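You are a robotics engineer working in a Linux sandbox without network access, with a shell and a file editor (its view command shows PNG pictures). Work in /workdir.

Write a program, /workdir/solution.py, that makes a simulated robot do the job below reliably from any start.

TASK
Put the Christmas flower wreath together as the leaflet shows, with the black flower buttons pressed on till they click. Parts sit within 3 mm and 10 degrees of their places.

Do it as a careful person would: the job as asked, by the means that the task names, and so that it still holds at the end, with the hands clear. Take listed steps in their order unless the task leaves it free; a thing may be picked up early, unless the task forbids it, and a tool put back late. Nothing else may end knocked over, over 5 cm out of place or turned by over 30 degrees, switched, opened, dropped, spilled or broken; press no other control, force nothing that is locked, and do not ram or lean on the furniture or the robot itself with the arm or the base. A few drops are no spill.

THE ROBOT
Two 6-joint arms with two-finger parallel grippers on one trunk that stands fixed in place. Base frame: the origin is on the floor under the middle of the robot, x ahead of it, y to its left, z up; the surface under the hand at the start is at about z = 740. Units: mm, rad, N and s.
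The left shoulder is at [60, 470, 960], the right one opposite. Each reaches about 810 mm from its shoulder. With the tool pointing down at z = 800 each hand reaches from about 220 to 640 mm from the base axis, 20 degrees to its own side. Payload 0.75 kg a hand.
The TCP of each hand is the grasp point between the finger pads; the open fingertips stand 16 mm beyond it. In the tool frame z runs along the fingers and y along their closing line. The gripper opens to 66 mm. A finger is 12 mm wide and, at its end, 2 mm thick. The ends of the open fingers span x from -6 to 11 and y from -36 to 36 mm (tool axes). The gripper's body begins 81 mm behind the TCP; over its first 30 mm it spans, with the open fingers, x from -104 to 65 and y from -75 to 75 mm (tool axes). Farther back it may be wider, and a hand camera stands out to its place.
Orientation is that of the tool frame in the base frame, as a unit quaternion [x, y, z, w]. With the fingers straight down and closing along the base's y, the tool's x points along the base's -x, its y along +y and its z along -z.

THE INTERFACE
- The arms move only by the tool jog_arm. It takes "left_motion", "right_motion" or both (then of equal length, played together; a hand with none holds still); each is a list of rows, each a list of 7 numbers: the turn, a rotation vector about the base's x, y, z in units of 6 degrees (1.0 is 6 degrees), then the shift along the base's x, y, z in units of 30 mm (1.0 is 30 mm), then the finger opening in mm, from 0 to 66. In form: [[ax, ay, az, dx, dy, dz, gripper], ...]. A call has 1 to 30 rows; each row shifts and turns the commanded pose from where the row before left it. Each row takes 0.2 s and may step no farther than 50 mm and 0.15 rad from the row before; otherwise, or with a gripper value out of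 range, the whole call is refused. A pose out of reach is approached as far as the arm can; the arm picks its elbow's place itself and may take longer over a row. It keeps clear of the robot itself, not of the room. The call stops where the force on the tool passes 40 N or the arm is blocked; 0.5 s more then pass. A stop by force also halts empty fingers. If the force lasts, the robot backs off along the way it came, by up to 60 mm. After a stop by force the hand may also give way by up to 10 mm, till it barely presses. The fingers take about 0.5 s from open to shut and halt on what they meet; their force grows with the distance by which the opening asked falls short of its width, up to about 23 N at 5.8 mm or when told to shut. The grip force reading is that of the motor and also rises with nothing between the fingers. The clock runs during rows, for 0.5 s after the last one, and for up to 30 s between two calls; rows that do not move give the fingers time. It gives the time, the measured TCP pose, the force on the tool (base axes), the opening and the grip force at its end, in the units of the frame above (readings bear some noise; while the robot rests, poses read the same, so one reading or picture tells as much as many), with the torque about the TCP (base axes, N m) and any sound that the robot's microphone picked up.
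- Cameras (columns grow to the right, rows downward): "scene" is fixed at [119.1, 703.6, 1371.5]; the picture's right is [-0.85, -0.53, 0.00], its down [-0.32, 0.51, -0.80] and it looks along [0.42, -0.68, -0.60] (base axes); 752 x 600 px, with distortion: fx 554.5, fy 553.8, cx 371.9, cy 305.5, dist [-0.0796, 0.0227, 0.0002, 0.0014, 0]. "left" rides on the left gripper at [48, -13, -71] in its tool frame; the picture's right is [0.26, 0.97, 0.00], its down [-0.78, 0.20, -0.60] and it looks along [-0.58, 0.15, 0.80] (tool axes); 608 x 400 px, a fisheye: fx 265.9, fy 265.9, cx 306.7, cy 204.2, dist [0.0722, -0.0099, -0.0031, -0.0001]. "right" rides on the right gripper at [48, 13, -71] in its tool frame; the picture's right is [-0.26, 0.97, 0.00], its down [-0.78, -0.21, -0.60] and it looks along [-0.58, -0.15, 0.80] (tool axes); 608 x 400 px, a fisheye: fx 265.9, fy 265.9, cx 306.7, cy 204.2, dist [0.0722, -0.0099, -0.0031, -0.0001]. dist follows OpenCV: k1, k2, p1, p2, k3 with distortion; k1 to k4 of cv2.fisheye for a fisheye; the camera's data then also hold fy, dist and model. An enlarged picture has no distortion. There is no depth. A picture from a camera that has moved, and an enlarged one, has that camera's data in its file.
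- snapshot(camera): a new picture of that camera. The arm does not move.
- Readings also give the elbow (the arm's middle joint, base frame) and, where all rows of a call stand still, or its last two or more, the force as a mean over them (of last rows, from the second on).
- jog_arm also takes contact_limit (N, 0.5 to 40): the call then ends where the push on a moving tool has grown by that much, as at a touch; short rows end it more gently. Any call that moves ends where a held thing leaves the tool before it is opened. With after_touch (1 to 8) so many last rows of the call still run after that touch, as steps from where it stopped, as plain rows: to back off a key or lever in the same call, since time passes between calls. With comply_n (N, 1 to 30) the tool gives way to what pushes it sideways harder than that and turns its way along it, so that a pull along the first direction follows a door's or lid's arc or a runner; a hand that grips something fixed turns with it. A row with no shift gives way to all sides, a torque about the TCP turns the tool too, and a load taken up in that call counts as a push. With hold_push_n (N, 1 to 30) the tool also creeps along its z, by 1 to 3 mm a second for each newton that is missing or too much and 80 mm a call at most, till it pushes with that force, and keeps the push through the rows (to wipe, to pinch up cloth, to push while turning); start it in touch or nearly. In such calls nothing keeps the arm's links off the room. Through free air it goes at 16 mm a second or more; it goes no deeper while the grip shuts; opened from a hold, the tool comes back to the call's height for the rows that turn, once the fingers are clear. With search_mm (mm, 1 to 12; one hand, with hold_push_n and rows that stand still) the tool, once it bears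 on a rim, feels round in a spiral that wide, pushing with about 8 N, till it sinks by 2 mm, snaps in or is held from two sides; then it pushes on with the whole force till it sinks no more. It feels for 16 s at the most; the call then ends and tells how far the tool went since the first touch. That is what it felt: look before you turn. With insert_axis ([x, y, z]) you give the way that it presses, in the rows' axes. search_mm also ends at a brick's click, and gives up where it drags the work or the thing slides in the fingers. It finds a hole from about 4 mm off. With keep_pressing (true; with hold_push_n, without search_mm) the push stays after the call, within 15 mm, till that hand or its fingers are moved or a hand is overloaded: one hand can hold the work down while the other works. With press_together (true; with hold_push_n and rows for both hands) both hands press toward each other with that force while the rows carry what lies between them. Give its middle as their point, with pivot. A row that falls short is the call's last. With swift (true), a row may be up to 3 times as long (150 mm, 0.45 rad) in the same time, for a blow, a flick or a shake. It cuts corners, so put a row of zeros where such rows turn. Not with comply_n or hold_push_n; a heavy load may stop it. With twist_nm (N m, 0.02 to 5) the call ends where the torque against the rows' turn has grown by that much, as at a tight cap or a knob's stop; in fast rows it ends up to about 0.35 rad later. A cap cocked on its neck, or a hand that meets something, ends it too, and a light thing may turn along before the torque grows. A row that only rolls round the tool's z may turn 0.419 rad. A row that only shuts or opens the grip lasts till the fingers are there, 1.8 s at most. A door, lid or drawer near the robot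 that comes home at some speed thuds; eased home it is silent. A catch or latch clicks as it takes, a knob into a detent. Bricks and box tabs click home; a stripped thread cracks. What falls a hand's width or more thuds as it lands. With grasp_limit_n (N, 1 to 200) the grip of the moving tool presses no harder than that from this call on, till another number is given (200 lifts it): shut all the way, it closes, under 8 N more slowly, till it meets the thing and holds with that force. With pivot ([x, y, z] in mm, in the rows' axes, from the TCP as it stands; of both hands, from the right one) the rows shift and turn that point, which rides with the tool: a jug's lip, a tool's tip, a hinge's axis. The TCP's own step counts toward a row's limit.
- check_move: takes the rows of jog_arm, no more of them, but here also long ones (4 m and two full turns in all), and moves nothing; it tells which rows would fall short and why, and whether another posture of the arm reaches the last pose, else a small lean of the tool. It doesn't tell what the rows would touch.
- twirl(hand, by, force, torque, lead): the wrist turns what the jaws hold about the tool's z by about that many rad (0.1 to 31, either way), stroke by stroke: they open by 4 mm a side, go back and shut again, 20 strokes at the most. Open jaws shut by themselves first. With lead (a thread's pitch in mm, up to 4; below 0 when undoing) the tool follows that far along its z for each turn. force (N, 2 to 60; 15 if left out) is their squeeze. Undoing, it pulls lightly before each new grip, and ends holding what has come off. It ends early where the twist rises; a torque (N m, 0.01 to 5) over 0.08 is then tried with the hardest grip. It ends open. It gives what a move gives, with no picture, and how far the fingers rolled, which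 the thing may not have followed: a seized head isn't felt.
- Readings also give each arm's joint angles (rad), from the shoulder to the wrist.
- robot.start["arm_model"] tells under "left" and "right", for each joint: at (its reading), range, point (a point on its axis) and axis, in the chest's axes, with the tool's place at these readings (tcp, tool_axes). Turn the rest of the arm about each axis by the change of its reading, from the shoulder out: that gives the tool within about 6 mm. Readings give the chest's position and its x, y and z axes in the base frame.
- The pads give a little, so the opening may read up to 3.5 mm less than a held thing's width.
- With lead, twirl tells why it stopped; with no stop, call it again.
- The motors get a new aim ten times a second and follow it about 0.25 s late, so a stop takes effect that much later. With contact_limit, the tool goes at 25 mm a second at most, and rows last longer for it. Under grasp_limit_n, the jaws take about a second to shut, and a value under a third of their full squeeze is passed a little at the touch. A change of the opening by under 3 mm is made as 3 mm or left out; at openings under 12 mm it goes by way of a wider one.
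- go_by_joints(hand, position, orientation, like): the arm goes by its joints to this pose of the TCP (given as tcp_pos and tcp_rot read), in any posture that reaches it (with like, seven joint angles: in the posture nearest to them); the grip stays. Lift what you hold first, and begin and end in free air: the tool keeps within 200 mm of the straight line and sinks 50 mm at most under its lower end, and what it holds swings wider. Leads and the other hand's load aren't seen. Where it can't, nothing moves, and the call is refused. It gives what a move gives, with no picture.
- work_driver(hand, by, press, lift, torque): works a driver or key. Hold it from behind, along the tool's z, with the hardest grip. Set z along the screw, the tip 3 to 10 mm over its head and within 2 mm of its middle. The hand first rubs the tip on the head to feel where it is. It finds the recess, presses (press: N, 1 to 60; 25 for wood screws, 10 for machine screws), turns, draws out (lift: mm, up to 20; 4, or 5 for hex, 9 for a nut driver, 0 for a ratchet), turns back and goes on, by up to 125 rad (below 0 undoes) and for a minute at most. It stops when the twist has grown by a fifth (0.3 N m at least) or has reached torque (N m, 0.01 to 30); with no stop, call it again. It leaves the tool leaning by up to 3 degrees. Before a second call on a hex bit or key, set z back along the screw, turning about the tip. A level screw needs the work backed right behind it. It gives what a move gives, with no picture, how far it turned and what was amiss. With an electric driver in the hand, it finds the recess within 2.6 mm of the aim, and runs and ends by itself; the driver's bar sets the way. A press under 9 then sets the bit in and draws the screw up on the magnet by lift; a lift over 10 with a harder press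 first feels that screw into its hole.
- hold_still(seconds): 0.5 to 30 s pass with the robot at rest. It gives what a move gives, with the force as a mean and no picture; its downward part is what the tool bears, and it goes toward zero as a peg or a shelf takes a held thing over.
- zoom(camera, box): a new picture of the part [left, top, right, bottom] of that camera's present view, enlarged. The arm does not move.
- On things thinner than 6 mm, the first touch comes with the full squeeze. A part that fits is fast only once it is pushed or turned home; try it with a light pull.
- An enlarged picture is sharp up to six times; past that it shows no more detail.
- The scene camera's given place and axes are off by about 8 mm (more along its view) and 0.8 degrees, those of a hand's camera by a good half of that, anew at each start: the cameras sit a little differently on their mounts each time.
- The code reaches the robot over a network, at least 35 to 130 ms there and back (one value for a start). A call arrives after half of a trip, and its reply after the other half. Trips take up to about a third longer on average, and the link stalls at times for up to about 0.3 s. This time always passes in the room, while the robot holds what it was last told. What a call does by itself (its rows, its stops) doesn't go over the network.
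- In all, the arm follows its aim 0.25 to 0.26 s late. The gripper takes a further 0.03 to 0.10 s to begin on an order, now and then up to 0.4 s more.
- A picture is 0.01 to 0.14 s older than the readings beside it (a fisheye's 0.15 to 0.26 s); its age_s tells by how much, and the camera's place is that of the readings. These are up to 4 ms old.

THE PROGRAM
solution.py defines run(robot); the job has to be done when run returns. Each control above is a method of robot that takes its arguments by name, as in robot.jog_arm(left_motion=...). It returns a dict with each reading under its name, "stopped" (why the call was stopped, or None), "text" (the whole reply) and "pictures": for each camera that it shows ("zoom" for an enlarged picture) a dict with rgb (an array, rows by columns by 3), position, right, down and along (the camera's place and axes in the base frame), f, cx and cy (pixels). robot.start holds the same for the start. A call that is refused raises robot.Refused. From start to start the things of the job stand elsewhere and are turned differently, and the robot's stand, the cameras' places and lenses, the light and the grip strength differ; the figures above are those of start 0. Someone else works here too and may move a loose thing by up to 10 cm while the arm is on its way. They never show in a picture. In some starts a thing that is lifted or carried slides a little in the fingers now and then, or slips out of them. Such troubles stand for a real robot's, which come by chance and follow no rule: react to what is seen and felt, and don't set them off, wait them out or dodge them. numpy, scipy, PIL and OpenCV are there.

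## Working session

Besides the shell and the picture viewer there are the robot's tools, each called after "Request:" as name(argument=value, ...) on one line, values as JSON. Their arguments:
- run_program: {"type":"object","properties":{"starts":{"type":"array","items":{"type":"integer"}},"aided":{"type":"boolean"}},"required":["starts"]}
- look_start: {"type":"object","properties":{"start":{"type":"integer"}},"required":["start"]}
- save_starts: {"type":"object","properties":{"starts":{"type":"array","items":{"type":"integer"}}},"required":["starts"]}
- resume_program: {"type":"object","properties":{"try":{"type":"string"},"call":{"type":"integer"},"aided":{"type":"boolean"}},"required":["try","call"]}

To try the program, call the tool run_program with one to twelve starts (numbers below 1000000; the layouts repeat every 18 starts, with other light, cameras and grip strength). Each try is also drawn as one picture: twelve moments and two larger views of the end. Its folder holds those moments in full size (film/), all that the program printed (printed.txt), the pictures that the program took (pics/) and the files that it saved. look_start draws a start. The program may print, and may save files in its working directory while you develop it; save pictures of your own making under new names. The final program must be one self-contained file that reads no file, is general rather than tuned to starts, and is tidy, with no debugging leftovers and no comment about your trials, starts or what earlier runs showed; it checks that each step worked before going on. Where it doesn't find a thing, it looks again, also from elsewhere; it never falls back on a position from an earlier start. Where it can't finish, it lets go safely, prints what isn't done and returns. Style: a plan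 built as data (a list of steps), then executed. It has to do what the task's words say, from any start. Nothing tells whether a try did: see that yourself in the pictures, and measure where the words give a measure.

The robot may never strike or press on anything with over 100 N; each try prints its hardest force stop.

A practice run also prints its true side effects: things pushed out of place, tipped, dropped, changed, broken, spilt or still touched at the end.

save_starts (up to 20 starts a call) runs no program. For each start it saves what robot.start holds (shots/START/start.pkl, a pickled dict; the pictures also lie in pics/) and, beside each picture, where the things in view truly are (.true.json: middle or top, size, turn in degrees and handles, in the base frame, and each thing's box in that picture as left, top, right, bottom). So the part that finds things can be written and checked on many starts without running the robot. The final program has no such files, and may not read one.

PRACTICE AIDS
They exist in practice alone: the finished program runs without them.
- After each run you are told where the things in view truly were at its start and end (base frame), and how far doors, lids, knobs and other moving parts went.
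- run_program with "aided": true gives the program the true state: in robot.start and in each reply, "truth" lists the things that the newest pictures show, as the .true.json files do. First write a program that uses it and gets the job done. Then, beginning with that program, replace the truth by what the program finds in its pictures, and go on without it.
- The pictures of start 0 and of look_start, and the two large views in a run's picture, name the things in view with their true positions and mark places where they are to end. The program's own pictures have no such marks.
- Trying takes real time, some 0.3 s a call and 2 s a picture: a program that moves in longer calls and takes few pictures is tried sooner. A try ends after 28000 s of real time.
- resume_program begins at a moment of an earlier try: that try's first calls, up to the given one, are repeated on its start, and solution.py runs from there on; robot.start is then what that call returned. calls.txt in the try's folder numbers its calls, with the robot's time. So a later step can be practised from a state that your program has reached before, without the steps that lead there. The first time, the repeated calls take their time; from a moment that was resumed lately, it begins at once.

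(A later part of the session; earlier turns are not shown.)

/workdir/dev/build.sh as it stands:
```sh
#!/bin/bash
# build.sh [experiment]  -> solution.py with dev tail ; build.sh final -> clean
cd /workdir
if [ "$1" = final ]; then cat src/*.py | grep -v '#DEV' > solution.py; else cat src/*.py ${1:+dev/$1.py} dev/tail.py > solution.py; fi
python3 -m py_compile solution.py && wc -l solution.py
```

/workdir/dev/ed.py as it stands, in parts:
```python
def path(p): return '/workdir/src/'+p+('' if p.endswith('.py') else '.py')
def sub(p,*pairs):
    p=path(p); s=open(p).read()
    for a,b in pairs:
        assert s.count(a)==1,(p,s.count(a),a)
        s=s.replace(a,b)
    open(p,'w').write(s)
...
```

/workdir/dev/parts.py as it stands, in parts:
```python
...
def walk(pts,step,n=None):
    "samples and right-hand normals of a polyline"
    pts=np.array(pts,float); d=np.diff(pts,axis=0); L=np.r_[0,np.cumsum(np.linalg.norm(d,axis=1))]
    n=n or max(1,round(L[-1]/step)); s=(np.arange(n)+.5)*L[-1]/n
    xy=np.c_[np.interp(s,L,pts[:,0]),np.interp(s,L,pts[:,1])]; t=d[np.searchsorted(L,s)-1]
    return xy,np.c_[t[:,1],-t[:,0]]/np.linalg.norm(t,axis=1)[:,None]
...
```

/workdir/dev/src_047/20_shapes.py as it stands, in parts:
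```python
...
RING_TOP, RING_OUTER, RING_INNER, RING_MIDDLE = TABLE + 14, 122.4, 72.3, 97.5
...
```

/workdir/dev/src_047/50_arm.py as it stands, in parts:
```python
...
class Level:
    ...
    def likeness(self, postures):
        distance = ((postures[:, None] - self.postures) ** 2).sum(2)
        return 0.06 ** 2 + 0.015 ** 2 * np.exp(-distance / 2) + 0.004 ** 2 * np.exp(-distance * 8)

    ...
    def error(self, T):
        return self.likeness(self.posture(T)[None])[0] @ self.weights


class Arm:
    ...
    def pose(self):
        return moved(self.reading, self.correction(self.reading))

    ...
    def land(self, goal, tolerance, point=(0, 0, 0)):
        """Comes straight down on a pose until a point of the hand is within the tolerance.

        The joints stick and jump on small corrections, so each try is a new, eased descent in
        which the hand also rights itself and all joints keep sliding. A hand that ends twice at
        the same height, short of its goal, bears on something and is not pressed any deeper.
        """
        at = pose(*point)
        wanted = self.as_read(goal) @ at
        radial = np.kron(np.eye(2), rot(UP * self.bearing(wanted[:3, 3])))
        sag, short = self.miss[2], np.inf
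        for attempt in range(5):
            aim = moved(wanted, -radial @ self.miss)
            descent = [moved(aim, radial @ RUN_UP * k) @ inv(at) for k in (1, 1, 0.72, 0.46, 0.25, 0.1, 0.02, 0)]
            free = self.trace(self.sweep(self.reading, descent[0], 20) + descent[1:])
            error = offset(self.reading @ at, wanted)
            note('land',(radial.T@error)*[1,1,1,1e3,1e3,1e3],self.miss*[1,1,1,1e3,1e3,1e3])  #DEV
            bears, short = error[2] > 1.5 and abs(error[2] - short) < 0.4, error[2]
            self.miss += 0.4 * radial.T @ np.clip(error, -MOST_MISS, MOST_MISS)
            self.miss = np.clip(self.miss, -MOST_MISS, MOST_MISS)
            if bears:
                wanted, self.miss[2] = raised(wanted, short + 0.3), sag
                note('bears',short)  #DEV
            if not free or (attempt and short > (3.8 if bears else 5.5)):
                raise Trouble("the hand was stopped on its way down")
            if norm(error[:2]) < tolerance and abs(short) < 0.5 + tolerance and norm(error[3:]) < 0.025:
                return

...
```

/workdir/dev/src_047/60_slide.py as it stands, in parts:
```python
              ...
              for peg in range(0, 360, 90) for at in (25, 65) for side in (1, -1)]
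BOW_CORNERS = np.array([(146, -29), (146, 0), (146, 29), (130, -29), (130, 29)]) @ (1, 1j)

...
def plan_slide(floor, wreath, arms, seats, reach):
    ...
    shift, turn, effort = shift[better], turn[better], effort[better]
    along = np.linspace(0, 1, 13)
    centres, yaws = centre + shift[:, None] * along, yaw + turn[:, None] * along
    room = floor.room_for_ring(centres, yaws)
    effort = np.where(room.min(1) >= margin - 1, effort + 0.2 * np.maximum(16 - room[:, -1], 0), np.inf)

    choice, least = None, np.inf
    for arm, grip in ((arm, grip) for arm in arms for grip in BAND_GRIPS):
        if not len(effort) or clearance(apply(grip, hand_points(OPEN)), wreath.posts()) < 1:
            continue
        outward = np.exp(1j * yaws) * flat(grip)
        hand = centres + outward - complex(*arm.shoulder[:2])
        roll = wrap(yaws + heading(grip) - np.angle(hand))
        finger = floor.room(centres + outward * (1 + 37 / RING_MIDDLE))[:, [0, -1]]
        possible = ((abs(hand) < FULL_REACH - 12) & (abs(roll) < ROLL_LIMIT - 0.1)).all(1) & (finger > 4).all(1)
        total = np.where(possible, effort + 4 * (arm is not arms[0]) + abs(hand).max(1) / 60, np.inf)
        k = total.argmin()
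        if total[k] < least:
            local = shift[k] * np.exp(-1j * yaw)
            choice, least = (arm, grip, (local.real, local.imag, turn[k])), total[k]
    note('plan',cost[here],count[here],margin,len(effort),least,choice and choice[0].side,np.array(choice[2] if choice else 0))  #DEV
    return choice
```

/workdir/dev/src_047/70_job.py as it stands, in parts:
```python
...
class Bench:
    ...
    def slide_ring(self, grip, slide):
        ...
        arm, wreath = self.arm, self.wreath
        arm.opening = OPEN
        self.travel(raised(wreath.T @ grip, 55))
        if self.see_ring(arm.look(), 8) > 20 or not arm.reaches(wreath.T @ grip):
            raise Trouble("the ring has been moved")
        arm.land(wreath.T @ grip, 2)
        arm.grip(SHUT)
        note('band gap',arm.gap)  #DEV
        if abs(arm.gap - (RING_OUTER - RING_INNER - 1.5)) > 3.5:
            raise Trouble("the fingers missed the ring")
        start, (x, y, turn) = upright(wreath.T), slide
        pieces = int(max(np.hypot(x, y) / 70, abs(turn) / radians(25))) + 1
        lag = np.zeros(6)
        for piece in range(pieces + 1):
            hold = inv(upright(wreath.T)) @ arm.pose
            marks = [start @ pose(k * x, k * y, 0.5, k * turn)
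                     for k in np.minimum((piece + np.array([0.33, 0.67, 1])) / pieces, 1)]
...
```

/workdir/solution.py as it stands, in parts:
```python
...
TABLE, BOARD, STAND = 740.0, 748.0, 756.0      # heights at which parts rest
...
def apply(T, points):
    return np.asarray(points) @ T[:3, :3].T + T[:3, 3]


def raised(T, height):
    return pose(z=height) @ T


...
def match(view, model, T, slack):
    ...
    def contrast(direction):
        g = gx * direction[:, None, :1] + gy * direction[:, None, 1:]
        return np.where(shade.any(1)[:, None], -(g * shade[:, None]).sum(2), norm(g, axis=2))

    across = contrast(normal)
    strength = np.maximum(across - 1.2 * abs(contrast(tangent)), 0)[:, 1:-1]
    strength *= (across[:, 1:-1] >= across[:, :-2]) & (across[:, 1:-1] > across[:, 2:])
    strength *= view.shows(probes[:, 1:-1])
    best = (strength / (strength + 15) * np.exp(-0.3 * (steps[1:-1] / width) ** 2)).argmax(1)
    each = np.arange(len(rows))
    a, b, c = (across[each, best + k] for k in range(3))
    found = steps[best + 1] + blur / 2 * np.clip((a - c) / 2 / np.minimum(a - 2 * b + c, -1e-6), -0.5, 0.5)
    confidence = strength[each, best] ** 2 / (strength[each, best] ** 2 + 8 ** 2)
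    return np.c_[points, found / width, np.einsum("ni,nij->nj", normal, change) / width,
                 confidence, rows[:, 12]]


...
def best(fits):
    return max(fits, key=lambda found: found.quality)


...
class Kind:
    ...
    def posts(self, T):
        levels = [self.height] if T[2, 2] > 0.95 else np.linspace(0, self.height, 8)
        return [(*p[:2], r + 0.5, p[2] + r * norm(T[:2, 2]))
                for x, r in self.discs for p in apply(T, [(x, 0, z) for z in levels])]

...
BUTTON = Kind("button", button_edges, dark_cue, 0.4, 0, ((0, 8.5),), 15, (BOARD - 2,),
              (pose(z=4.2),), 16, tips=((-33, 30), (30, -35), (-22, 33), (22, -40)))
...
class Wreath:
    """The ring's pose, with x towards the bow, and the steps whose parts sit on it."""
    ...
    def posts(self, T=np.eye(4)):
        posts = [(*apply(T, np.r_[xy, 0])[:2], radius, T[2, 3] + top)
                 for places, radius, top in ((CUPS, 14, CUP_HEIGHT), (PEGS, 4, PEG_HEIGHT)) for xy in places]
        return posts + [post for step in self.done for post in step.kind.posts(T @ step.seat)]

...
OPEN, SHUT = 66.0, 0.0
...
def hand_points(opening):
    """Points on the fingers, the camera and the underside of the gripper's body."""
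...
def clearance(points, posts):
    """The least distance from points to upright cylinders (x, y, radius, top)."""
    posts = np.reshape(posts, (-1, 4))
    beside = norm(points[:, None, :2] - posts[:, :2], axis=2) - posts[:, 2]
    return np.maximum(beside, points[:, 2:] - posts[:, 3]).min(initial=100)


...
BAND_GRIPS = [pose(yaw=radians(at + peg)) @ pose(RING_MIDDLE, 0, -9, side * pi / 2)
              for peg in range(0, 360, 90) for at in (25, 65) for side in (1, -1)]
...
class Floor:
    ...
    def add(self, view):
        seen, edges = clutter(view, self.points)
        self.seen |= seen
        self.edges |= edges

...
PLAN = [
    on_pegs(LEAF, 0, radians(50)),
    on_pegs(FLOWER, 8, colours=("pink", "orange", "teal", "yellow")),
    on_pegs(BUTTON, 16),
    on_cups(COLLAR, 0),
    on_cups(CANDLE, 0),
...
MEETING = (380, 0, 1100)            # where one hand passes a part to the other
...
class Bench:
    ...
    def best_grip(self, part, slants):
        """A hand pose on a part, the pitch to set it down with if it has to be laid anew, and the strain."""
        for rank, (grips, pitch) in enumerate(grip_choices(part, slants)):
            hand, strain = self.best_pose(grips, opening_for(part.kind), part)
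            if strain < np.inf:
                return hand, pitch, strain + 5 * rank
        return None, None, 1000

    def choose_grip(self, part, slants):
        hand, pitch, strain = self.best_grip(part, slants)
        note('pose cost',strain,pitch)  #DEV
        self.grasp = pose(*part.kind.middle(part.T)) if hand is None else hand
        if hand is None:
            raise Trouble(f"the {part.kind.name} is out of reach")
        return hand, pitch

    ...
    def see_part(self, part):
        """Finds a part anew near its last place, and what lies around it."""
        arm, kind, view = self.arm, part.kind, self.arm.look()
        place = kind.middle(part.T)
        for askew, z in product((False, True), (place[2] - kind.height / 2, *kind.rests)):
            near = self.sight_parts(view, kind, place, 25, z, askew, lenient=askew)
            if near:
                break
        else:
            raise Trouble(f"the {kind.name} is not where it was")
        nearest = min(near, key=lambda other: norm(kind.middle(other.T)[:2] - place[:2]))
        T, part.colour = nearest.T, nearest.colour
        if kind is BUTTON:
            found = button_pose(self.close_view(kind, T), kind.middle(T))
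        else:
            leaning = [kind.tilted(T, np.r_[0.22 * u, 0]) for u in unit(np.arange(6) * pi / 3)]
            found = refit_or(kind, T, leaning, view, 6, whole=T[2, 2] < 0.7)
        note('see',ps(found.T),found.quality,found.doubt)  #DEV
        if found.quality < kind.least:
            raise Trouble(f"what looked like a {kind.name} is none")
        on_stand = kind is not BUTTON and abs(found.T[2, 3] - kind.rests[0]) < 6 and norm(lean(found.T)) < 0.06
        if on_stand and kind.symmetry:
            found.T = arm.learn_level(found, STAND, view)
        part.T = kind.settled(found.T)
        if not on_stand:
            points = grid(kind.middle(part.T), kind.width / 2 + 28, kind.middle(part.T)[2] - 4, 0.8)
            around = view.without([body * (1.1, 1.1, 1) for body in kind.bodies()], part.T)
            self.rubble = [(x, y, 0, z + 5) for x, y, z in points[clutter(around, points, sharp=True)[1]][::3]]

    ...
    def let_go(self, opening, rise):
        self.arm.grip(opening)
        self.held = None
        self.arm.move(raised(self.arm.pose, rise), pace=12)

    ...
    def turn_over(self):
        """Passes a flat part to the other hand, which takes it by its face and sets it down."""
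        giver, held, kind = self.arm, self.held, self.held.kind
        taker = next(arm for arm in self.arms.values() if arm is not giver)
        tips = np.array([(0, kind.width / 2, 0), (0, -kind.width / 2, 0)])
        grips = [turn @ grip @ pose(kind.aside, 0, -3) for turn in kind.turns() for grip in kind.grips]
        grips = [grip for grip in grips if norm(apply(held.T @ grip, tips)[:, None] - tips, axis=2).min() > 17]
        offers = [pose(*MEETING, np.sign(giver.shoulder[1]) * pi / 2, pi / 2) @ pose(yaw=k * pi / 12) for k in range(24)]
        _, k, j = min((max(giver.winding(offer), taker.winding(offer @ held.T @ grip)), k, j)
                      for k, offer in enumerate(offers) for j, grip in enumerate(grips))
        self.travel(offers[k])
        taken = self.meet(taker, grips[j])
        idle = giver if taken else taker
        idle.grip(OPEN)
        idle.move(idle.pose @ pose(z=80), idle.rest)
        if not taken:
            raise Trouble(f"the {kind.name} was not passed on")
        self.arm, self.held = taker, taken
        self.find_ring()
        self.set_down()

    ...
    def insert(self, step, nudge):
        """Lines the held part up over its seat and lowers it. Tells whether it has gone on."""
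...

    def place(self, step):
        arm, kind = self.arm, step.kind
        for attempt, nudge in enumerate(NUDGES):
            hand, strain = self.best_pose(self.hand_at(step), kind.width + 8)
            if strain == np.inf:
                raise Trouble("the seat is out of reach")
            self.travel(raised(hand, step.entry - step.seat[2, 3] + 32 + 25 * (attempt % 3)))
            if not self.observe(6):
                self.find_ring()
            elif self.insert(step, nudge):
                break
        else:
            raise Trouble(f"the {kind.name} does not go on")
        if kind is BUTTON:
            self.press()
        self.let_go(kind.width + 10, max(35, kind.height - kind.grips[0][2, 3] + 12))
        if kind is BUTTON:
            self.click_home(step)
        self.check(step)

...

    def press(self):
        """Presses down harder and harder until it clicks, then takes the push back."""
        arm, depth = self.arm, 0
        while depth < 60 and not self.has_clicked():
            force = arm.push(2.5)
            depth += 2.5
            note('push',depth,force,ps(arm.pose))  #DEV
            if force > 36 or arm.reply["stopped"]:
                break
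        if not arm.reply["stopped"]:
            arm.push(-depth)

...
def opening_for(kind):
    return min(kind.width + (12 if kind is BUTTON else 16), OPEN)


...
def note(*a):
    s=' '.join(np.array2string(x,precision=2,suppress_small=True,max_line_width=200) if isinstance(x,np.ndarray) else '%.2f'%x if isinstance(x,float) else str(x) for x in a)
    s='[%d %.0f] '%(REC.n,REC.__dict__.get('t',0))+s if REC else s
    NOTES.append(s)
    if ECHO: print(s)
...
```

```bash
cd /workdir && cat src/40_find.py; cat dev/ed.py
```

```text
# ---------------------------------------------------------------- finding things

def outline_cue(view, model, points, yaws, blur):
    """For each point of a level grid: how well a flat model fits there, and at which yaw."""
    image, seen = view.from_above(points)
    step = points[0, 1, 0] - points[0, 0, 0]
    image = cv2.GaussianBlur(image, (0, 0), 0.8)
    slope = (cv2.Sobel(image, -1, 1, 0) + 1j * cv2.Sobel(image, -1, 0, 1)) / 8
    field = (slope ** 2).sum(2) / ((abs(slope) ** 2).sum(2) + 5 ** 2) * ndimage.binary_erosion(seen, iterations=2)
    field = [cv2.GaussianBlur(np.float32(part), (0, 0), blur) for part in (field.real, field.imag)]
    rows = model(UP * 350)
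    rows = rows[rows[:, 12] > 0]
    half = int(norm(rows[:, :2], axis=1).max() / step) + 2
    scores = []
    for yaw in yaws:
        place = (rows[:, 0] + 1j * rows[:, 1]) * np.exp(1j * yaw) / step + half * (1 + 1j)
        template = np.zeros((2 * half + 1,) * 2, complex)
        np.add.at(template, (np.round(place.imag).astype(int), np.round(place.real).astype(int)),
                  ((rows[:, 6] + 1j * rows[:, 7]) * np.exp(1j * yaw)) ** 2 / len(rows))
        scores.append(sum(cv2.filter2D(f, -1, np.float32(t), borderType=cv2.BORDER_CONSTANT)
                          for f, t in zip(field, (template.real, template.imag))))
    return np.max(scores, 0), np.asarray(yaws)[np.argmax(scores, 0)]


def flat_cue(kind, view, points, face=1):
    yaws = np.arange(0, 2 * pi / kind.symmetry - 0.01, radians(7.5))
    return outline_cue(view, lambda eye: kind.edges(face * eye), points + UP * (kind.height - 2), yaws, 0.8)


def dark_cue(kind, view, points):
    """Dark spots of a button's size on a light ground."""
    image, seen = view.from_above(points + UP * 7)
    light, step = image.max(2) * seen + 200.0 * ~seen, points[0, 1, 0] - points[0, 0, 0]
    spot = cv2.GaussianBlur(light, (0, 0), 3.5 / step)
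    size = int(15 / step) * 2 + 1
    ground = cv2.morphologyEx(spot, cv2.MORPH_CLOSE, cv2.getStructuringElement(cv2.MORPH_ELLIPSE, (size, size)))
    return (1 - spot / (ground + 10)) * 0.6 - 0.1, np.zeros_like(light)


def redness(colour):
    return (colour[..., 0] - colour[..., 1]) / (colour[..., 0] + colour[..., 1] + 10)


def red_cue(kind, view, points):
    """Places where an upright post would be red from foot to top."""
    layers = [view.from_above(points + UP * z) for z in np.linspace(12, CANDLE_TOP, 6)]
    red = np.mean([np.clip(redness(image) * 10 - 1.7, 0, 1) * seen for image, seen in layers], 0)
    score = cv2.GaussianBlur(red, (0, 0), 6 / (points[0, 1, 0] - points[0, 0, 0]))
    return score - 0.2, np.zeros_like(score)


def peaks(score, spacing, least, count):
    top = np.argwhere((score == ndimage.maximum_filter(score, int(spacing))) & (score > least))
    return sorted(map(tuple, top), key=lambda at: -score[at])[:count]


def petal_colour(view, T):
    spots = repeated(5, [(21.5, 2, 0, 0), (19, 5, 0, 0), (18.5, 3, 0, 0)])
    red, green, blue = view.colour(apply(T, np.c_[spots[:, :2], np.full(len(spots), 8)]))
    if green > red and blue > red:
        return "teal"
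    warmth = (green - blue) / (red - blue + 1e-6)
    note('colour',red,green,blue,warmth)  #DEV
    return "pink" if warmth < 0.1 else "orange" if warmth < 0.54 else "yellow"


@dataclass(frozen=True, eq=False)
class Kind:
    name: str
    edges: Callable
    cue: Callable
    least: float            # quality of fit that tells it from other things
    symmetry: int           # 0: round
    discs: tuple            # its shape from above: x and radius of each disc
    height: float
    rests: tuple            # heights of its underside where it may lie, the usual one first
    grips: tuple            # upright poses of the hand on it
    width: float            # between the fingers
    slants: tuple = (0,)    # degrees by which the hand may lean back to reach it
    bore: float = 0         # radius of a hole that the camera can look through
    hover: float = 40       # how far above it the fingertips wait for a close look
    aside: float = 0        # how far beside the usual grip it can also be held
    tips: tuple = ()        # pitches of the hand, in degrees, to take it lying and to leave it standing

    @property
    def radius(self):
        return max(x + r for x, r in self.discs)

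    def posts(self, T):
        levels = [self.height] if T[2, 2] > 0.95 else np.linspace(0, self.height, 8)
        return [(*p[:2], r + 0.5, p[2] + r * norm(T[:2, 2]))
                for x, r in self.discs for p in apply(T, [(x, 0, z) for z in levels])]

    def middle(self, T):
        return apply(T, UP * self.height / 2)

    def bodies(self):
        if self.bore:
            hoop = lathe([(self.bore, 0), (self.bore, self.height), (self.radius, 2), (self.radius, 7)])
            return [np.roll(hoop.reshape(4, -1, 3), k, 1)[:, :4].reshape(-1, 3) for k in range(0, 48, 3)]
        return [lathe([(r, 0), (r, self.height)]) + (x, 0, 0) for x, r in self.discs]

    def tilted(self, T, turn):
        """A pose turned about the part's middle."""
        return pose(*self.middle(T)) @ frame(rot(turn) @ T[:3, :3], 0) @ pose(z=-self.height / 2)

    def turned_over(self, T):
        return T @ frame(np.diag([1, -1, -1]), UP * self.height)

    def settled(self, T, within=0.1):
        """A pose set right where the part nearly stands, lies or stands on its head."""
        tilt = norm(lean(T)) + 1e-9
        error = wrap(tilt, pi / 2)
        return self.tilted(T, -lean(T) * error / tilt) if abs(error) < within else T

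    def is_gripped(self, gap):
        return -4.5 < gap - self.width < (6 if self.aside else 2)

    def turns(self):
        count = self.symmetry or 24
        return [pose(yaw=2 * pi * k / count) for k in range(count)]


LEAF = Kind("leaf pair", leaf_edges, flat_cue, 0.38, 2, ((-24, 14.5), (0, 11), (24, 14.5)), 8, (STAND, TABLE + 2),
            (pose(z=2),), 21, aside=20)
FLOWER = Kind("flower", flower_edges, flat_cue, 0.38, 5, ((0, 25),), 8, (STAND, TABLE + 2),
              (pose(1.85, 0, 2, pi / 2), pose(1.85, 0, 2, -pi / 2)), 46.3, (0, 10))
BUTTON = Kind("button", button_edges, dark_cue, 0.4, 0, ((0, 8.5),), 15, (BOARD - 2,),
              (pose(z=4.2),), 16, tips=((-33, 30), (30, -35), (-22, 33), (22, -40)))
COLLAR = Kind("collar", collar_edges, flat_cue, 0.35, 6, ((0, 29.5),), 10, (STAND, TABLE + 2),
              (pose(z=2),), 49, (0, 15), bore=15)
CANDLE = Kind("candle", candle_edges, red_cue, 0.36, 0, ((0, 10.5),), 93, (BOARD,),
              (pose(z=48),), 21, (22, 32), hover=22, tips=((-42, 48), (33, -57)))


@dataclass(eq=False)
class Part:
    kind: Kind
    T: np.ndarray
    colour: str = None
    side: str = None        # the arm whose camera gave its pose

    @property
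    def face_down(self):
        return self.kind.symmetry > 0 and self.T[2, 2] < 0


def is_button(view, found, lenient):
    """Tells a button from a cup's hollow, a shadow or a print: it is grey, on a lighter ground.

    With lenient, a part of it may merge with the dark wall of the ring.
    """
    body, ground = (view.colour(apply(found.T, lathe([(radius, 7)]))) for radius in (5, 15))
    outlined, darkness = (0.45, 0.65) if lenient else (0.62, 0.5)
    return found.quality > outlined and np.ptp(body) < 10 + 0.15 * body.max() and body.max() < darkness * ground.max()


def is_bare(view, kind, T):
    """Whether a part shows the colour of bare wood within its edges."""
    rows = kind.edges(apply(inv(T), view.T[:3, 3]))
    red, green, blue = view.colour(apply(T, rows[:, :3] - 2 * rows[:, 6:9]))
    return red > green > blue


def find_parts(view, kind, centre, half, z, count, askew=False, lenient=False):
    """The parts of a kind that a view shows around a place; askew: also flat ones that lie tilted."""
    step = max(0.8, 1.1 * norm(np.r_[centre[:2], z] - view.T[:3, 3]) / 266)
    points = grid(centre, half + kind.radius, z, step)
    cues, tilt = [kind.cue(kind, view, points)], 0.02
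    if askew and kind.symmetry:
        cues, tilt = cues + [flat_cue(kind, view, points, -1)], 0.15
    model, slack = (button_outline, 1.3) if kind is BUTTON else (kind.edges, 0.5)
    slacks, prior = (3 * step, 2 * step, step, step, slack), (8, 8, 8, tilt, tilt, 0.2)
    parts = []
    for guess in (pose(*points[at], yaws[at]) for score, yaws in cues for at in peaks(score, 20 / step, 0.13, count)):
        found = fit(model, guess, view, slacks, prior)
        if kind.symmetry and found.quality < 0.65:
            back = fit(model, kind.turned_over(guess), view, slacks, prior)
            if back.quality > max(0.5, 1.25 * found.quality) and is_bare(view, kind, back.T):
                found = back
        if found.support > 25 and (is_button(view, found, lenient) if kind is BUTTON else found.quality > kind.least):
            coloured = kind is FLOWER and found.T[2, 2] > 0
            parts.append(Part(kind, found.T, petal_colour(view, found.T) if coloured else None))
            note('found',kind.name,parts[-1].colour,ps(found.T),found.quality)  #DEV
    return parts


def fallen_candles(view, centre, half):
    """The candles that a view shows lying around a place."""
    points = grid(centre, half + 50, BOARD + CANDLE_RADIUS, 1.5)
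    image, seen = view.from_above(points)
    labels, count = ndimage.label(ndimage.binary_opening(seen & (redness(image) > 0.22), iterations=3))
    parts = []
    for patch in (points[labels == k + 1] for k in range(count)):
        if not 350 < len(patch) < 1300:
            continue
        axis = np.linalg.svd(patch - patch.mean(0), full_matrices=False)[2][0]
        guesses = [pose(*patch.mean(0), np.arctan2(axis[1], axis[0]) + turn, pi / 2) @ pose(z=-37) for turn in (0, pi)]
        found = best(refit(CANDLE, T, view, 10, True, 0.15) for T in guesses)
        note('fallen',len(patch),ps(found.T),found.quality)  #DEV
        if found.quality > 0.5 and found.support > 40:
            parts.append(Part(CANDLE, found.T))
    return parts


def refit(kind, guess, view, doubt, whole=False, tilt=0.03):
    """Fits a part near a guess whose place is known to about doubt mm."""
    model = whole_candle_edges if whole and kind is CANDLE else kind.edges
    slacks = tuple(s for s in (4, 2.5, 1.5) if s < doubt) + FINE + (SHARP if view.fisheye is None else ())
    return fit(model, guess, view, slacks, (doubt,) * 3 + (tilt, tilt, 0.12))


def refit_or(kind, guess, others, view, doubt, whole=False):
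    """Fits a part near a guess or, where that fits poorly, near the best of some others."""
    found = refit(kind, guess, view, doubt, whole)
    if found.quality > 0.6:
        return found
    other = best(refit(kind, T, view, 5, whole, 0.1) for T in others)
    note('slid?',found.quality,other.quality)  #DEV
    return other if other.quality > found.quality + 0.08 else found


def button_pose(view, middle):
    """Fits a button in an enlarged view, whether it stands, lies or stands on its head."""
    sight = (middle - view.T[:3, 3]) / (middle[2] - view.T[2, 3])
    places = [middle + sight * (z - middle[2]) for z in TABLE + np.arange(2, 27, 6)]
    ways = [(0, 0), (0, pi)] + [(yaw, pi / 2) for yaw in np.arange(12) * pi / 6]
    prior = 3, 3, 4, 0.025, 0.025, 0.3
    rough = [fit(button_edges, pose(*place, *way) @ pose(z=-7.5), view, slacks, prior)
             for place in places for way in ways for slacks in ((1.6, 1, 0.6, 0.4), (3, 2, 1.2, 0.7, 0.4))]
    fits = [fit(button_edges, f.T, view, (0.6, 0.4, 0.3) + SHARP, prior)
            for f in sorted(rough, key=lambda f: -f.quality)[:12]]
    note('ways',np.array([[f.quality,f.T[2,2]] for f in fits]).T.ravel())  #DEV
    return best(fits)


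class Wreath:
    """The ring's pose, with x towards the bow, and the steps whose parts sit on it."""

    def __init__(self):
        self.T, self.done = None, []

    def posts(self, T=np.eye(4)):
        posts = [(*apply(T, np.r_[xy, 0])[:2], radius, T[2, 3] + top)
                 for places, radius, top in ((CUPS, 14, CUP_HEIGHT), (PEGS, 4, PEG_HEIGHT)) for xy in places]
        return posts + [post for step in self.done for post in step.kind.posts(T @ step.seat)]

    def bodies(self):
        return [lathe([(RING_OUTER + 1, -14), (RING_OUTER + 1, 0)]), BOW] + [
            lathe([(r, 0), (r, top)]) + (x, y, 0) for x, y, r, top in self.posts()]

    def marks(self, eye):
        """The edges that tell how the ring is turned."""
        rows = [behind(np.vstack([cup_edges(eye)] + [peg_edges(peg, eye) for peg in PEGS]), eye, self.posts()[8:])]
        candles = [post for post in self.posts() if post[3] > 50]
        for seat in (step.seat[:3, 3] for step in self.done if step.kind is BUTTON):
            rows.append(behind(button_outline(eye - seat)[::2] + np.r_[seat, np.zeros(10)], eye, candles))
        return np.vstack(rows)

    def edges(self, eye):
        return np.r_[behind(band_edges(eye), eye, self.posts()), self.marks(eye)]

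    def agreement(self, view, T, slack):
        m = match(view, self.marks, T, slack)
        return (m[:, 7] * m[:, 8] * np.exp(-m[:, 3] ** 2)).sum(), m[:, 8].sum()

    def turned_to_fit(self, view, T, degrees):
        turn = max(radians(degrees), key=lambda a: self.agreement(view, T @ pose(yaw=a), 1.2)[0])
        return fit(self.edges, T @ pose(yaw=turn), view, FINE, (3, 3, 3, 0.02, 0.02, 0.03))

    def is_sound(self, view, found, support=50, excused=0):
        """Whether a fit rests on enough edges, and on enough of the marks but for some excused."""
        agreed, expected = self.agreement(view, found.T, 0.5)
        note('ring',ps(found.T),'q',found.quality,round(found.support),'marks',round(agreed),round(expected),found.doubt*np.array([1,1,1,97,97,97]))  #DEV
        return found.quality > 0.45 and found.support > support and agreed > 0.25 * expected - excused

    def track(self, view, doubt):
        """Fits the ring near its last pose, known to about doubt mm; None where it is not there."""
        if doubt < 2:
            found = fit(self.edges, self.T, view, FINE, (doubt, doubt, doubt, 0.01, 0.01, doubt / 100))
            return found if self.is_sound(view, found, 28, 8) else self.track(view, 6)
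        band = fit(band_edges, self.T, view, (8, 5, 3, 2, 1.2, 0.8), (doubt,) * 3 + (0.03, 0.03, 1e-3))
        found = self.turned_to_fit(view, band.T, np.arange(-12, 12.1, 0.75))
        return found if self.is_sound(view, found, excused=-3) else None

    def search(self, view, centre, half):
        """Seeks the ring around a place; its turn is found only to within quarter turns."""
        points = grid(centre, half + RING_OUTER, RING_TOP, 3.0)
        score, _ = outline_cue(view, band_edges, points, [0.0], 1.5)
        bands = [fit(band_edges, pose(*points[at]), view, (10, 7, 5, 3, 2, 1.2, 0.8),
                     (20, 20, 15, 0.08, 0.08, 1e-3)) for at in peaks(score, 12, 0.02, 3)]
        if not bands:
            return None
        near = 0 if self.T is None else np.degrees(heading(self.T))
        found = self.turned_to_fit(view, max(bands, key=lambda f: f.support).T, near + np.arange(-45, 45))
        return found if self.is_sound(view, found) else None


def bow_turn(view, T):
    """The turn that takes the x axis of a ring's pose to its bow; None where that is not seen."""
    spots = np.array([(r, y, -4.0) for r in (130, 135, 140) for y in (-22, -15, 15, 22)])
    red = np.nan_to_num([redness(view.colour(apply(T @ pose(yaw=k * pi / 2), spots))) for k in range(4)])
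    return pose(yaw=red.argmax() * pi / 2) if (red > 0.22).sum() == 1 else None


class Leaflet:
    """The leaflet on its stand: in the way of the hands, and full of pictures of the parts."""

    HALF, HEIGHT, LEAN = 222, 311, radians(30)
    RINGS = [(160, 199), (53, 193), (-53, 193), (-160, 193), (160, 58), (53, 53), (-53, 70), (-160, 71)]

    def __init__(self, views):
        ellipse = unit(np.arange(8) * pi / 4) * (38, 29)
        pattern = np.r_[ellipse, 0.35 * ellipse[::2], 1.75 * ellipse[1::2]]
        spots = (np.array(self.RINGS)[:, None] + pattern).reshape(-1, 2)
        self.spots = apply(pose(z=TABLE, pitch=self.LEAN), np.c_[np.zeros(len(spots)), spots])
        self.paper = np.tile(np.repeat([-1.0, 1.0], 8), len(self.RINGS))
        best = np.array([720, 0, 0.0])
        for steps, counts in (((12, 12, 0.08), (17, 27, 3)), ((3, 3, 0.02), (4, 4, 4))):
            ticks = np.meshgrid(*[np.arange(-n, n + 1) * step for step, n in zip(steps, counts)])
            guesses = best + np.stack(ticks, -1).reshape(-1, 3)
            scores = self.likeness(views, guesses)
            best, self.score = guesses[scores.argmax()], scores.max()
        self.T = pose(best[0], best[1], TABLE, best[2])
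        note('leaflet',best,self.score)  #DEV

    def likeness(self, views, guesses):
        """For rows of x, y and yaw: how much lighter the paper shows than the printed rings."""
        xy = (self.spots[:, :2] @ (1, 1j)) * np.exp(1j * guesses[:, 2:]) + (guesses[:, :2] @ (1, 1j))[:, None]
        points = np.dstack([xy.real, xy.imag, np.broadcast_to(self.spots[:, 2], xy.shape)])
        total, count = 0, 0
        for view in views:
            image, seen = view.from_above(points)
            light = np.log(image[..., 2] + 25).reshape(len(guesses), -1, 16)
            seen = seen.reshape(light.shape)
            mean = (light * seen).sum(2, keepdims=True) / (seen.sum(2, keepdims=True) + 1e-9)
            total += (np.tanh(8 * (light - mean)) * seen).reshape(len(guesses), -1) @ self.paper
            count += seen.sum((1, 2))
        return total / (count + 60)

    def bodies(self):
        top = self.HEIGHT * unit(pi / 2 - self.LEAN)
        return [np.array([(k * top[0], y, k * top[1]) for k in np.linspace(0, 1, 8)
                          for y in np.linspace(-self.HALF - 8, self.HALF + 8, 8)])]

    def posts(self):
        return [(*apply(self.T, (x + 18, y, 0))[:2], 20, TABLE + (x + 10) / np.tan(self.LEAN))
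                for x in range(0, 160, 20) for y in np.linspace(14 - self.HALF, self.HALF - 14, 18)]


def clutter(view, points, sharp=False):
    """Which points of a level grid a view shows, and at which of them it shows an edge.

    With sharp, soft edges like that of the hand's own shadow do not count.
    """
    def slope(image):
        return norm(np.hypot(cv2.Sobel(image, -1, 1, 0), cv2.Sobel(image, -1, 0, 1)), axis=2) / 8

    image, seen = view.from_above(points)
    image = np.log(cv2.GaussianBlur(image, (0, 0), 0.7) + 25)
    ray = points - view.T[:3, 3]
    seen = ndimage.binary_erosion(seen, iterations=2) & (norm(ray[..., :2], axis=2) < -1.4 * ray[..., 2])
    edge = seen & (slope(image) > 0.055)
    if sharp:
        edge &= slope(image - cv2.GaussianBlur(image, (0, 0), 2.5)) > 0.032
    return seen, edge
def path(p): return '/workdir/src/'+p+('' if p.endswith('.py') else '.py')
def sub(p,*pairs):
    p=path(p); s=open(p).read()
    for a,b in pairs:
        assert s.count(a)==1,(p,s.count(a),a)
        s=s.replace(a,b)
    open(p,'w').write(s)
def between(p,a,b,new):
    p=path(p); s=open(p).read(); i=s.index(a); j=s.index(b,i) if b else len(s); open(p,'w').write(s[:i]+new+s[j:])
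```

```bash
cd /workdir && python3 - <<'E'
import sys; sys.path.insert(0,'dev')
from ed import *
sub('50_arm',
("""which the hand also righted""" if False else """A hand that ends twice at
        the same height, short of its goal, bears on something and is not pressed any deeper.""",
"""A hand that ends short of its
        goal, and no lower for a deeper aim, bears on something and is not pressed any harder."""),
("""        sag, short = self.miss[2], np.inf
        for attempt in range(5):
""","""        tries = []
        for attempt in range(5):
"""),
("""            bears, short = error[2] > 1.5 and abs(error[2] - short) < 0.4, error[2]
""","""            sag, short = self.miss[2], error[2]
            lighter = [other for other, height in tries if other < sag - 1.1 and abs(short - height) < 0.4]
            bears = short > 1.5 and bool(lighter)
            tries.append((sag, short))
"""),
("""                wanted, self.miss[2] = raised(wanted, short + 0.3), sag
""","""                wanted, self.miss[2], tries = raised(wanted, short + 0.3), min(lighter), []
"""))
sub('70_job',
("""    def press(self):
        \"\"\"Presses down harder and harder until it clicks, then takes the push back.\"\"\"
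""","""    def press(self, most):
        \"\"\"Presses down harder and harder, up to a force, until it clicks; then takes the push back.\"\"\"
"""),
("if force > 36 or arm.reply","if force > most or arm.reply"),
("""        if kind is BUTTON:
            self.press()
""","""        if kind is BUTTON:
            self.press(26)
"""),
("""            self.press()
            self.let_go(opening_for(BUTTON), 30)""","""            self.press(34)
            self.let_go(opening_for(BUTTON), 30)"""),
("""        offers = [pose(*MEETING, np.sign(giver.shoulder[1]) * pi / 2, pi / 2) @ pose(yaw=k * pi / 12) for k in range(24)]
""","""        level = pose(*MEETING, np.sign(giver.shoulder[1]) * pi / 2, pi / 2)
        offers = [level @ pose(yaw=k * pi / 12) for k in range(24)]
"""))
sub('40_find',
("""        best = np.array([720, 0, 0.0])
""","""        place = np.array([720, 0, 0.0])
"""),
("guesses = best + np.stack","guesses = place + np.stack"),
("""            scores = self.likeness(views, guesses)
            best, self.score = guesses[scores.argmax()], scores.max()
        self.T = pose(best[0], best[1], TABLE, best[2])
        note('leaflet',best,self.score)  #DEV
""","""            place = guesses[self.likeness(views, guesses).argmax()]
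        self.T = pose(place[0], place[1], TABLE, place[2])
        note('leaflet',place)  #DEV
"""))
sub('30_vision',
("    best = (strength / (strength + 15)","    peak = (strength / (strength + 15)"),
("across[each, best + k]","across[each, peak + k]"),
("steps[best + 1]","steps[peak + 1]"),
("confidence = strength[each, best] ** 2 / (strength[each, best] ** 2 + 8 ** 2)","confidence = strength[each, peak] ** 2 / (strength[each, peak] ** 2 + 8 ** 2)"))
E
sed -n '/def land/,/def sink/p' src/50_arm.py
dev/build.sh final; awk 'length>120{print FILENAME": "FNR": "length}' solution.py
python3 - <<'E'
import ast,collections,re
src=open('/workdir/solution.py').read(); t=ast.parse(src)
words=collections.Counter(re.findall(r'[A-Za-z_]\w*',src))
defs=set()
for n in ast.walk(t):
    if isinstance(n,(ast.FunctionDef,ast.ClassDef)): defs.add(n.name)
    if isinstance(n,ast.Name) and isinstance(n.ctx,ast.Store): defs.add(n.id)
    if isinstance(n,ast.Attribute) and isinstance(n.ctx,ast.Store): defs.add(n.attr)
    if isinstance(n,ast.alias): defs.add(n.asname or n.name)
print('once:',[d for d in defs if words[d]<2])
for f in ast.walk(t):
    if isinstance(f,ast.FunctionDef):
        st={n.id for n in ast.walk(f) if isinstance(n,ast.Name) and isinstance(n.ctx,ast.Store)}|{a.arg for a in f.args.args}
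        ld={n.id for n in ast.walk(f) if isinstance(n,ast.Name) and isinstance(n.ctx,ast.Load)}
        u=st-ld-{'_','self'}
        if u: print(f.name,u)
ld={n.attr for n in ast.walk(t) if isinstance(n,ast.Attribute) and isinstance(n.ctx,ast.Load)}
print('attrs',{n.attr for n in ast.walk(t) if isinstance(n,ast.Attribute) and isinstance(n.ctx,ast.Store)}-ld)
E
```

```text
    def land(self, goal, tolerance, point=(0, 0, 0)):
        """Comes straight down on a pose until a point of the hand is within the tolerance.

        The joints stick and jump on small corrections, so each try is a new, eased descent in
        which the hand also rights itself and all joints keep sliding. A hand that ends short of its
        goal, and no lower for a deeper aim, bears on something and is not pressed any harder.
        """
        at = pose(*point)
        wanted = self.as_read(goal) @ at
        radial = np.kron(np.eye(2), rot(UP * self.bearing(wanted[:3, 3])))
        tries = []
        for attempt in range(5):
            aim = moved(wanted, -radial @ self.miss)
            descent = [moved(aim, radial @ RUN_UP * k) @ inv(at) for k in (1, 1, 0.72, 0.46, 0.25, 0.1, 0.02, 0)]
            free = self.trace(self.sweep(self.reading, descent[0], 20) + descent[1:])
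            error = offset(self.reading @ at, wanted)
            note('land',(radial.T@error)*[1,1,1,1e3,1e3,1e3],self.miss*[1,1,1,1e3,1e3,1e3])  #DEV
            sag, short = self.miss[2], error[2]
            lighter = [other for other, height in tries if other < sag - 1.1 and abs(short - height) < 0.4]
            bears = short > 1.5 and bool(lighter)
            tries.append((sag, short))
            self.miss += 0.4 * radial.T @ np.clip(error, -MOST_MISS, MOST_MISS)
            self.miss = np.clip(self.miss, -MOST_MISS, MOST_MISS)
            if bears:
                wanted, self.miss[2], tries = raised(wanted, short + 0.3), min(lighter), []
                note('bears',short)  #DEV
            if not free or (attempt and short > (3.8 if bears else 5.5)):
                raise Trouble("the hand was stopped on its way down")
            if norm(error[:2]) < tolerance and abs(short) < 0.5 + tolerance and norm(error[3:]) < 0.025:
                return

    def sink(self, depth, first, step):
2065 solution.py
once: ['run']
dark_cue {'kind'}
red_cue {'kind'}
choose_grip {'strain'}
place {'arm'}
attrs set()
```

```bash
cd /workdir && python3 - <<'E'
import sys; sys.path.insert(0,'dev')
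from ed import *
sub('70_job',
("""        hand, pitch, strain = self.best_grip(part, slants)
        note('pose cost',strain,pitch)  #DEV
""","""        hand, pitch, _ = self.best_grip(part, slants)
        note('pose cost',_,pitch)  #DEV
"""),
("""    def place(self, step):
        arm, kind = self.arm, step.kind
""","""    def place(self, step):
        \"\"\"Puts the held part on its seat, lets go of it and checks that it sits.\"\"\"
        kind = step.kind
"""))
E
dev/build.sh final; python3 - <<'E'
import sys; sys.path.insert(0,'/workdir')
from solution import *
w=Wreath()
for n in range(6):
    w.done=[s for st in PLAN[:n] for s in st]
    print(n,[(round(clearance(apply(g,hand_points(OPEN)),w.posts()),1),round(clearance(apply(g,hand_points(48.6)),w.posts()),1)) for g in BAND_GRIPS[:4]])
E
cat dev/slides.py | head -40
```

```text
2066 solution.py
0 [(np.float64(19.9), np.float64(14.2)), (np.float64(23.5), np.float64(16.7)), (np.float64(23.5), np.float64(16.7)), (np.float64(19.9), np.float64(14.2))]
1 [(np.float64(16.4), np.float64(10.7)), (np.float64(13.3), np.float64(8.0)), (np.float64(5.5), np.float64(-2.1)), (np.float64(6.7), np.float64(-0.3))]
2 [(np.float64(15.0), np.float64(10.7)), (np.float64(12.1), np.float64(6.7)), (np.float64(5.5), np.float64(-2.1)), (np.float64(6.7), np.float64(-0.3))]
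3 [(np.float64(15.0), np.float64(10.7)), (np.float64(12.1), np.float64(6.7)), (np.float64(5.5), np.float64(-2.1)), (np.float64(6.7), np.float64(-0.3))]
4 [(np.float64(6.0), np.float64(0.4)), (np.float64(7.9), np.float64(2.5)), (np.float64(5.5), np.float64(-2.1)), (np.float64(6.0), np.float64(-0.3))]
5 [(np.float64(0.0), np.float64(0.0)), (np.float64(-5.1), np.float64(-5.1)), (np.float64(-5.1), np.float64(-5.1)), (np.float64(0.0), np.float64(-0.3))]
import glob,re,sys,numpy as np
for d in sorted(glob.glob('runs/0[23]*_start*')):
    if int(d[5:8])<int(sys.argv[1]) or d[5:8] in('039',): continue
    try: L=open(d+'/notes.txt').read().split('\n')
    except: continue
    kind=None; at=None; out=[]; last=None; tr=[]
    for l in L:
        if ' STEP ' in l: kind=l.split()[3]; last=None
        if 'TROUBLE' in l: tr.append(l.split('TROUBLE')[1].strip()[:38])
        m=re.search(r'\] held \[(.*?)\] (\S+) gap (\S+)',l)
        if m:
            v=np.array(m.group(1).split(),float)
            if last is not None:
                dv=v-last
                if np.linalg.norm(dv[:3])>2.5 or np.linalg.norm(dv[3:5])>5: out.append((l.split()[0][1:],kind,dv[:5].round(0).tolist()))
            last=v
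    if 'DROP' in '\n'.join(L): continue
    print(d[5:],len(L),out[:3],tr[:4])
```

```bash
cd /workdir && python3 - <<'E'
import sys; sys.path.insert(0,'dev')
from ed import *
sub('60_slide',
("""        if not len(effort) or clearance(apply(grip, hand_points(OPEN)), wreath.posts()) < 1:
            continue
""","""        opened, closed = (clearance(apply(grip, hand_points(gap)), wreath.posts()) for gap in (OPEN, BAND_GAP))
        if not len(effort) or opened < 1:
            continue
"""),
("""        total = np.where(possible, effort + 4 * (arm is not arms[0]) + abs(hand).max(1) / 60, np.inf)
""","""        awkward = 4 * (arm is not arms[0]) + 0.6 * max(0, 6 - closed) + abs(hand).max(1) / 60
        total = np.where(possible, effort + awkward, np.inf)
"""),
("""BOW_CORNERS =""","""BAND_GAP = RING_OUTER - RING_INNER - 1.5       # the opening read with the band between the pads
BOW_CORNERS ="""))
sub('70_job',("abs(arm.gap - (RING_OUTER - RING_INNER - 1.5))","abs(arm.gap - BAND_GAP)"))
E
dev/build.sh
```

```text
2147 solution.py
```

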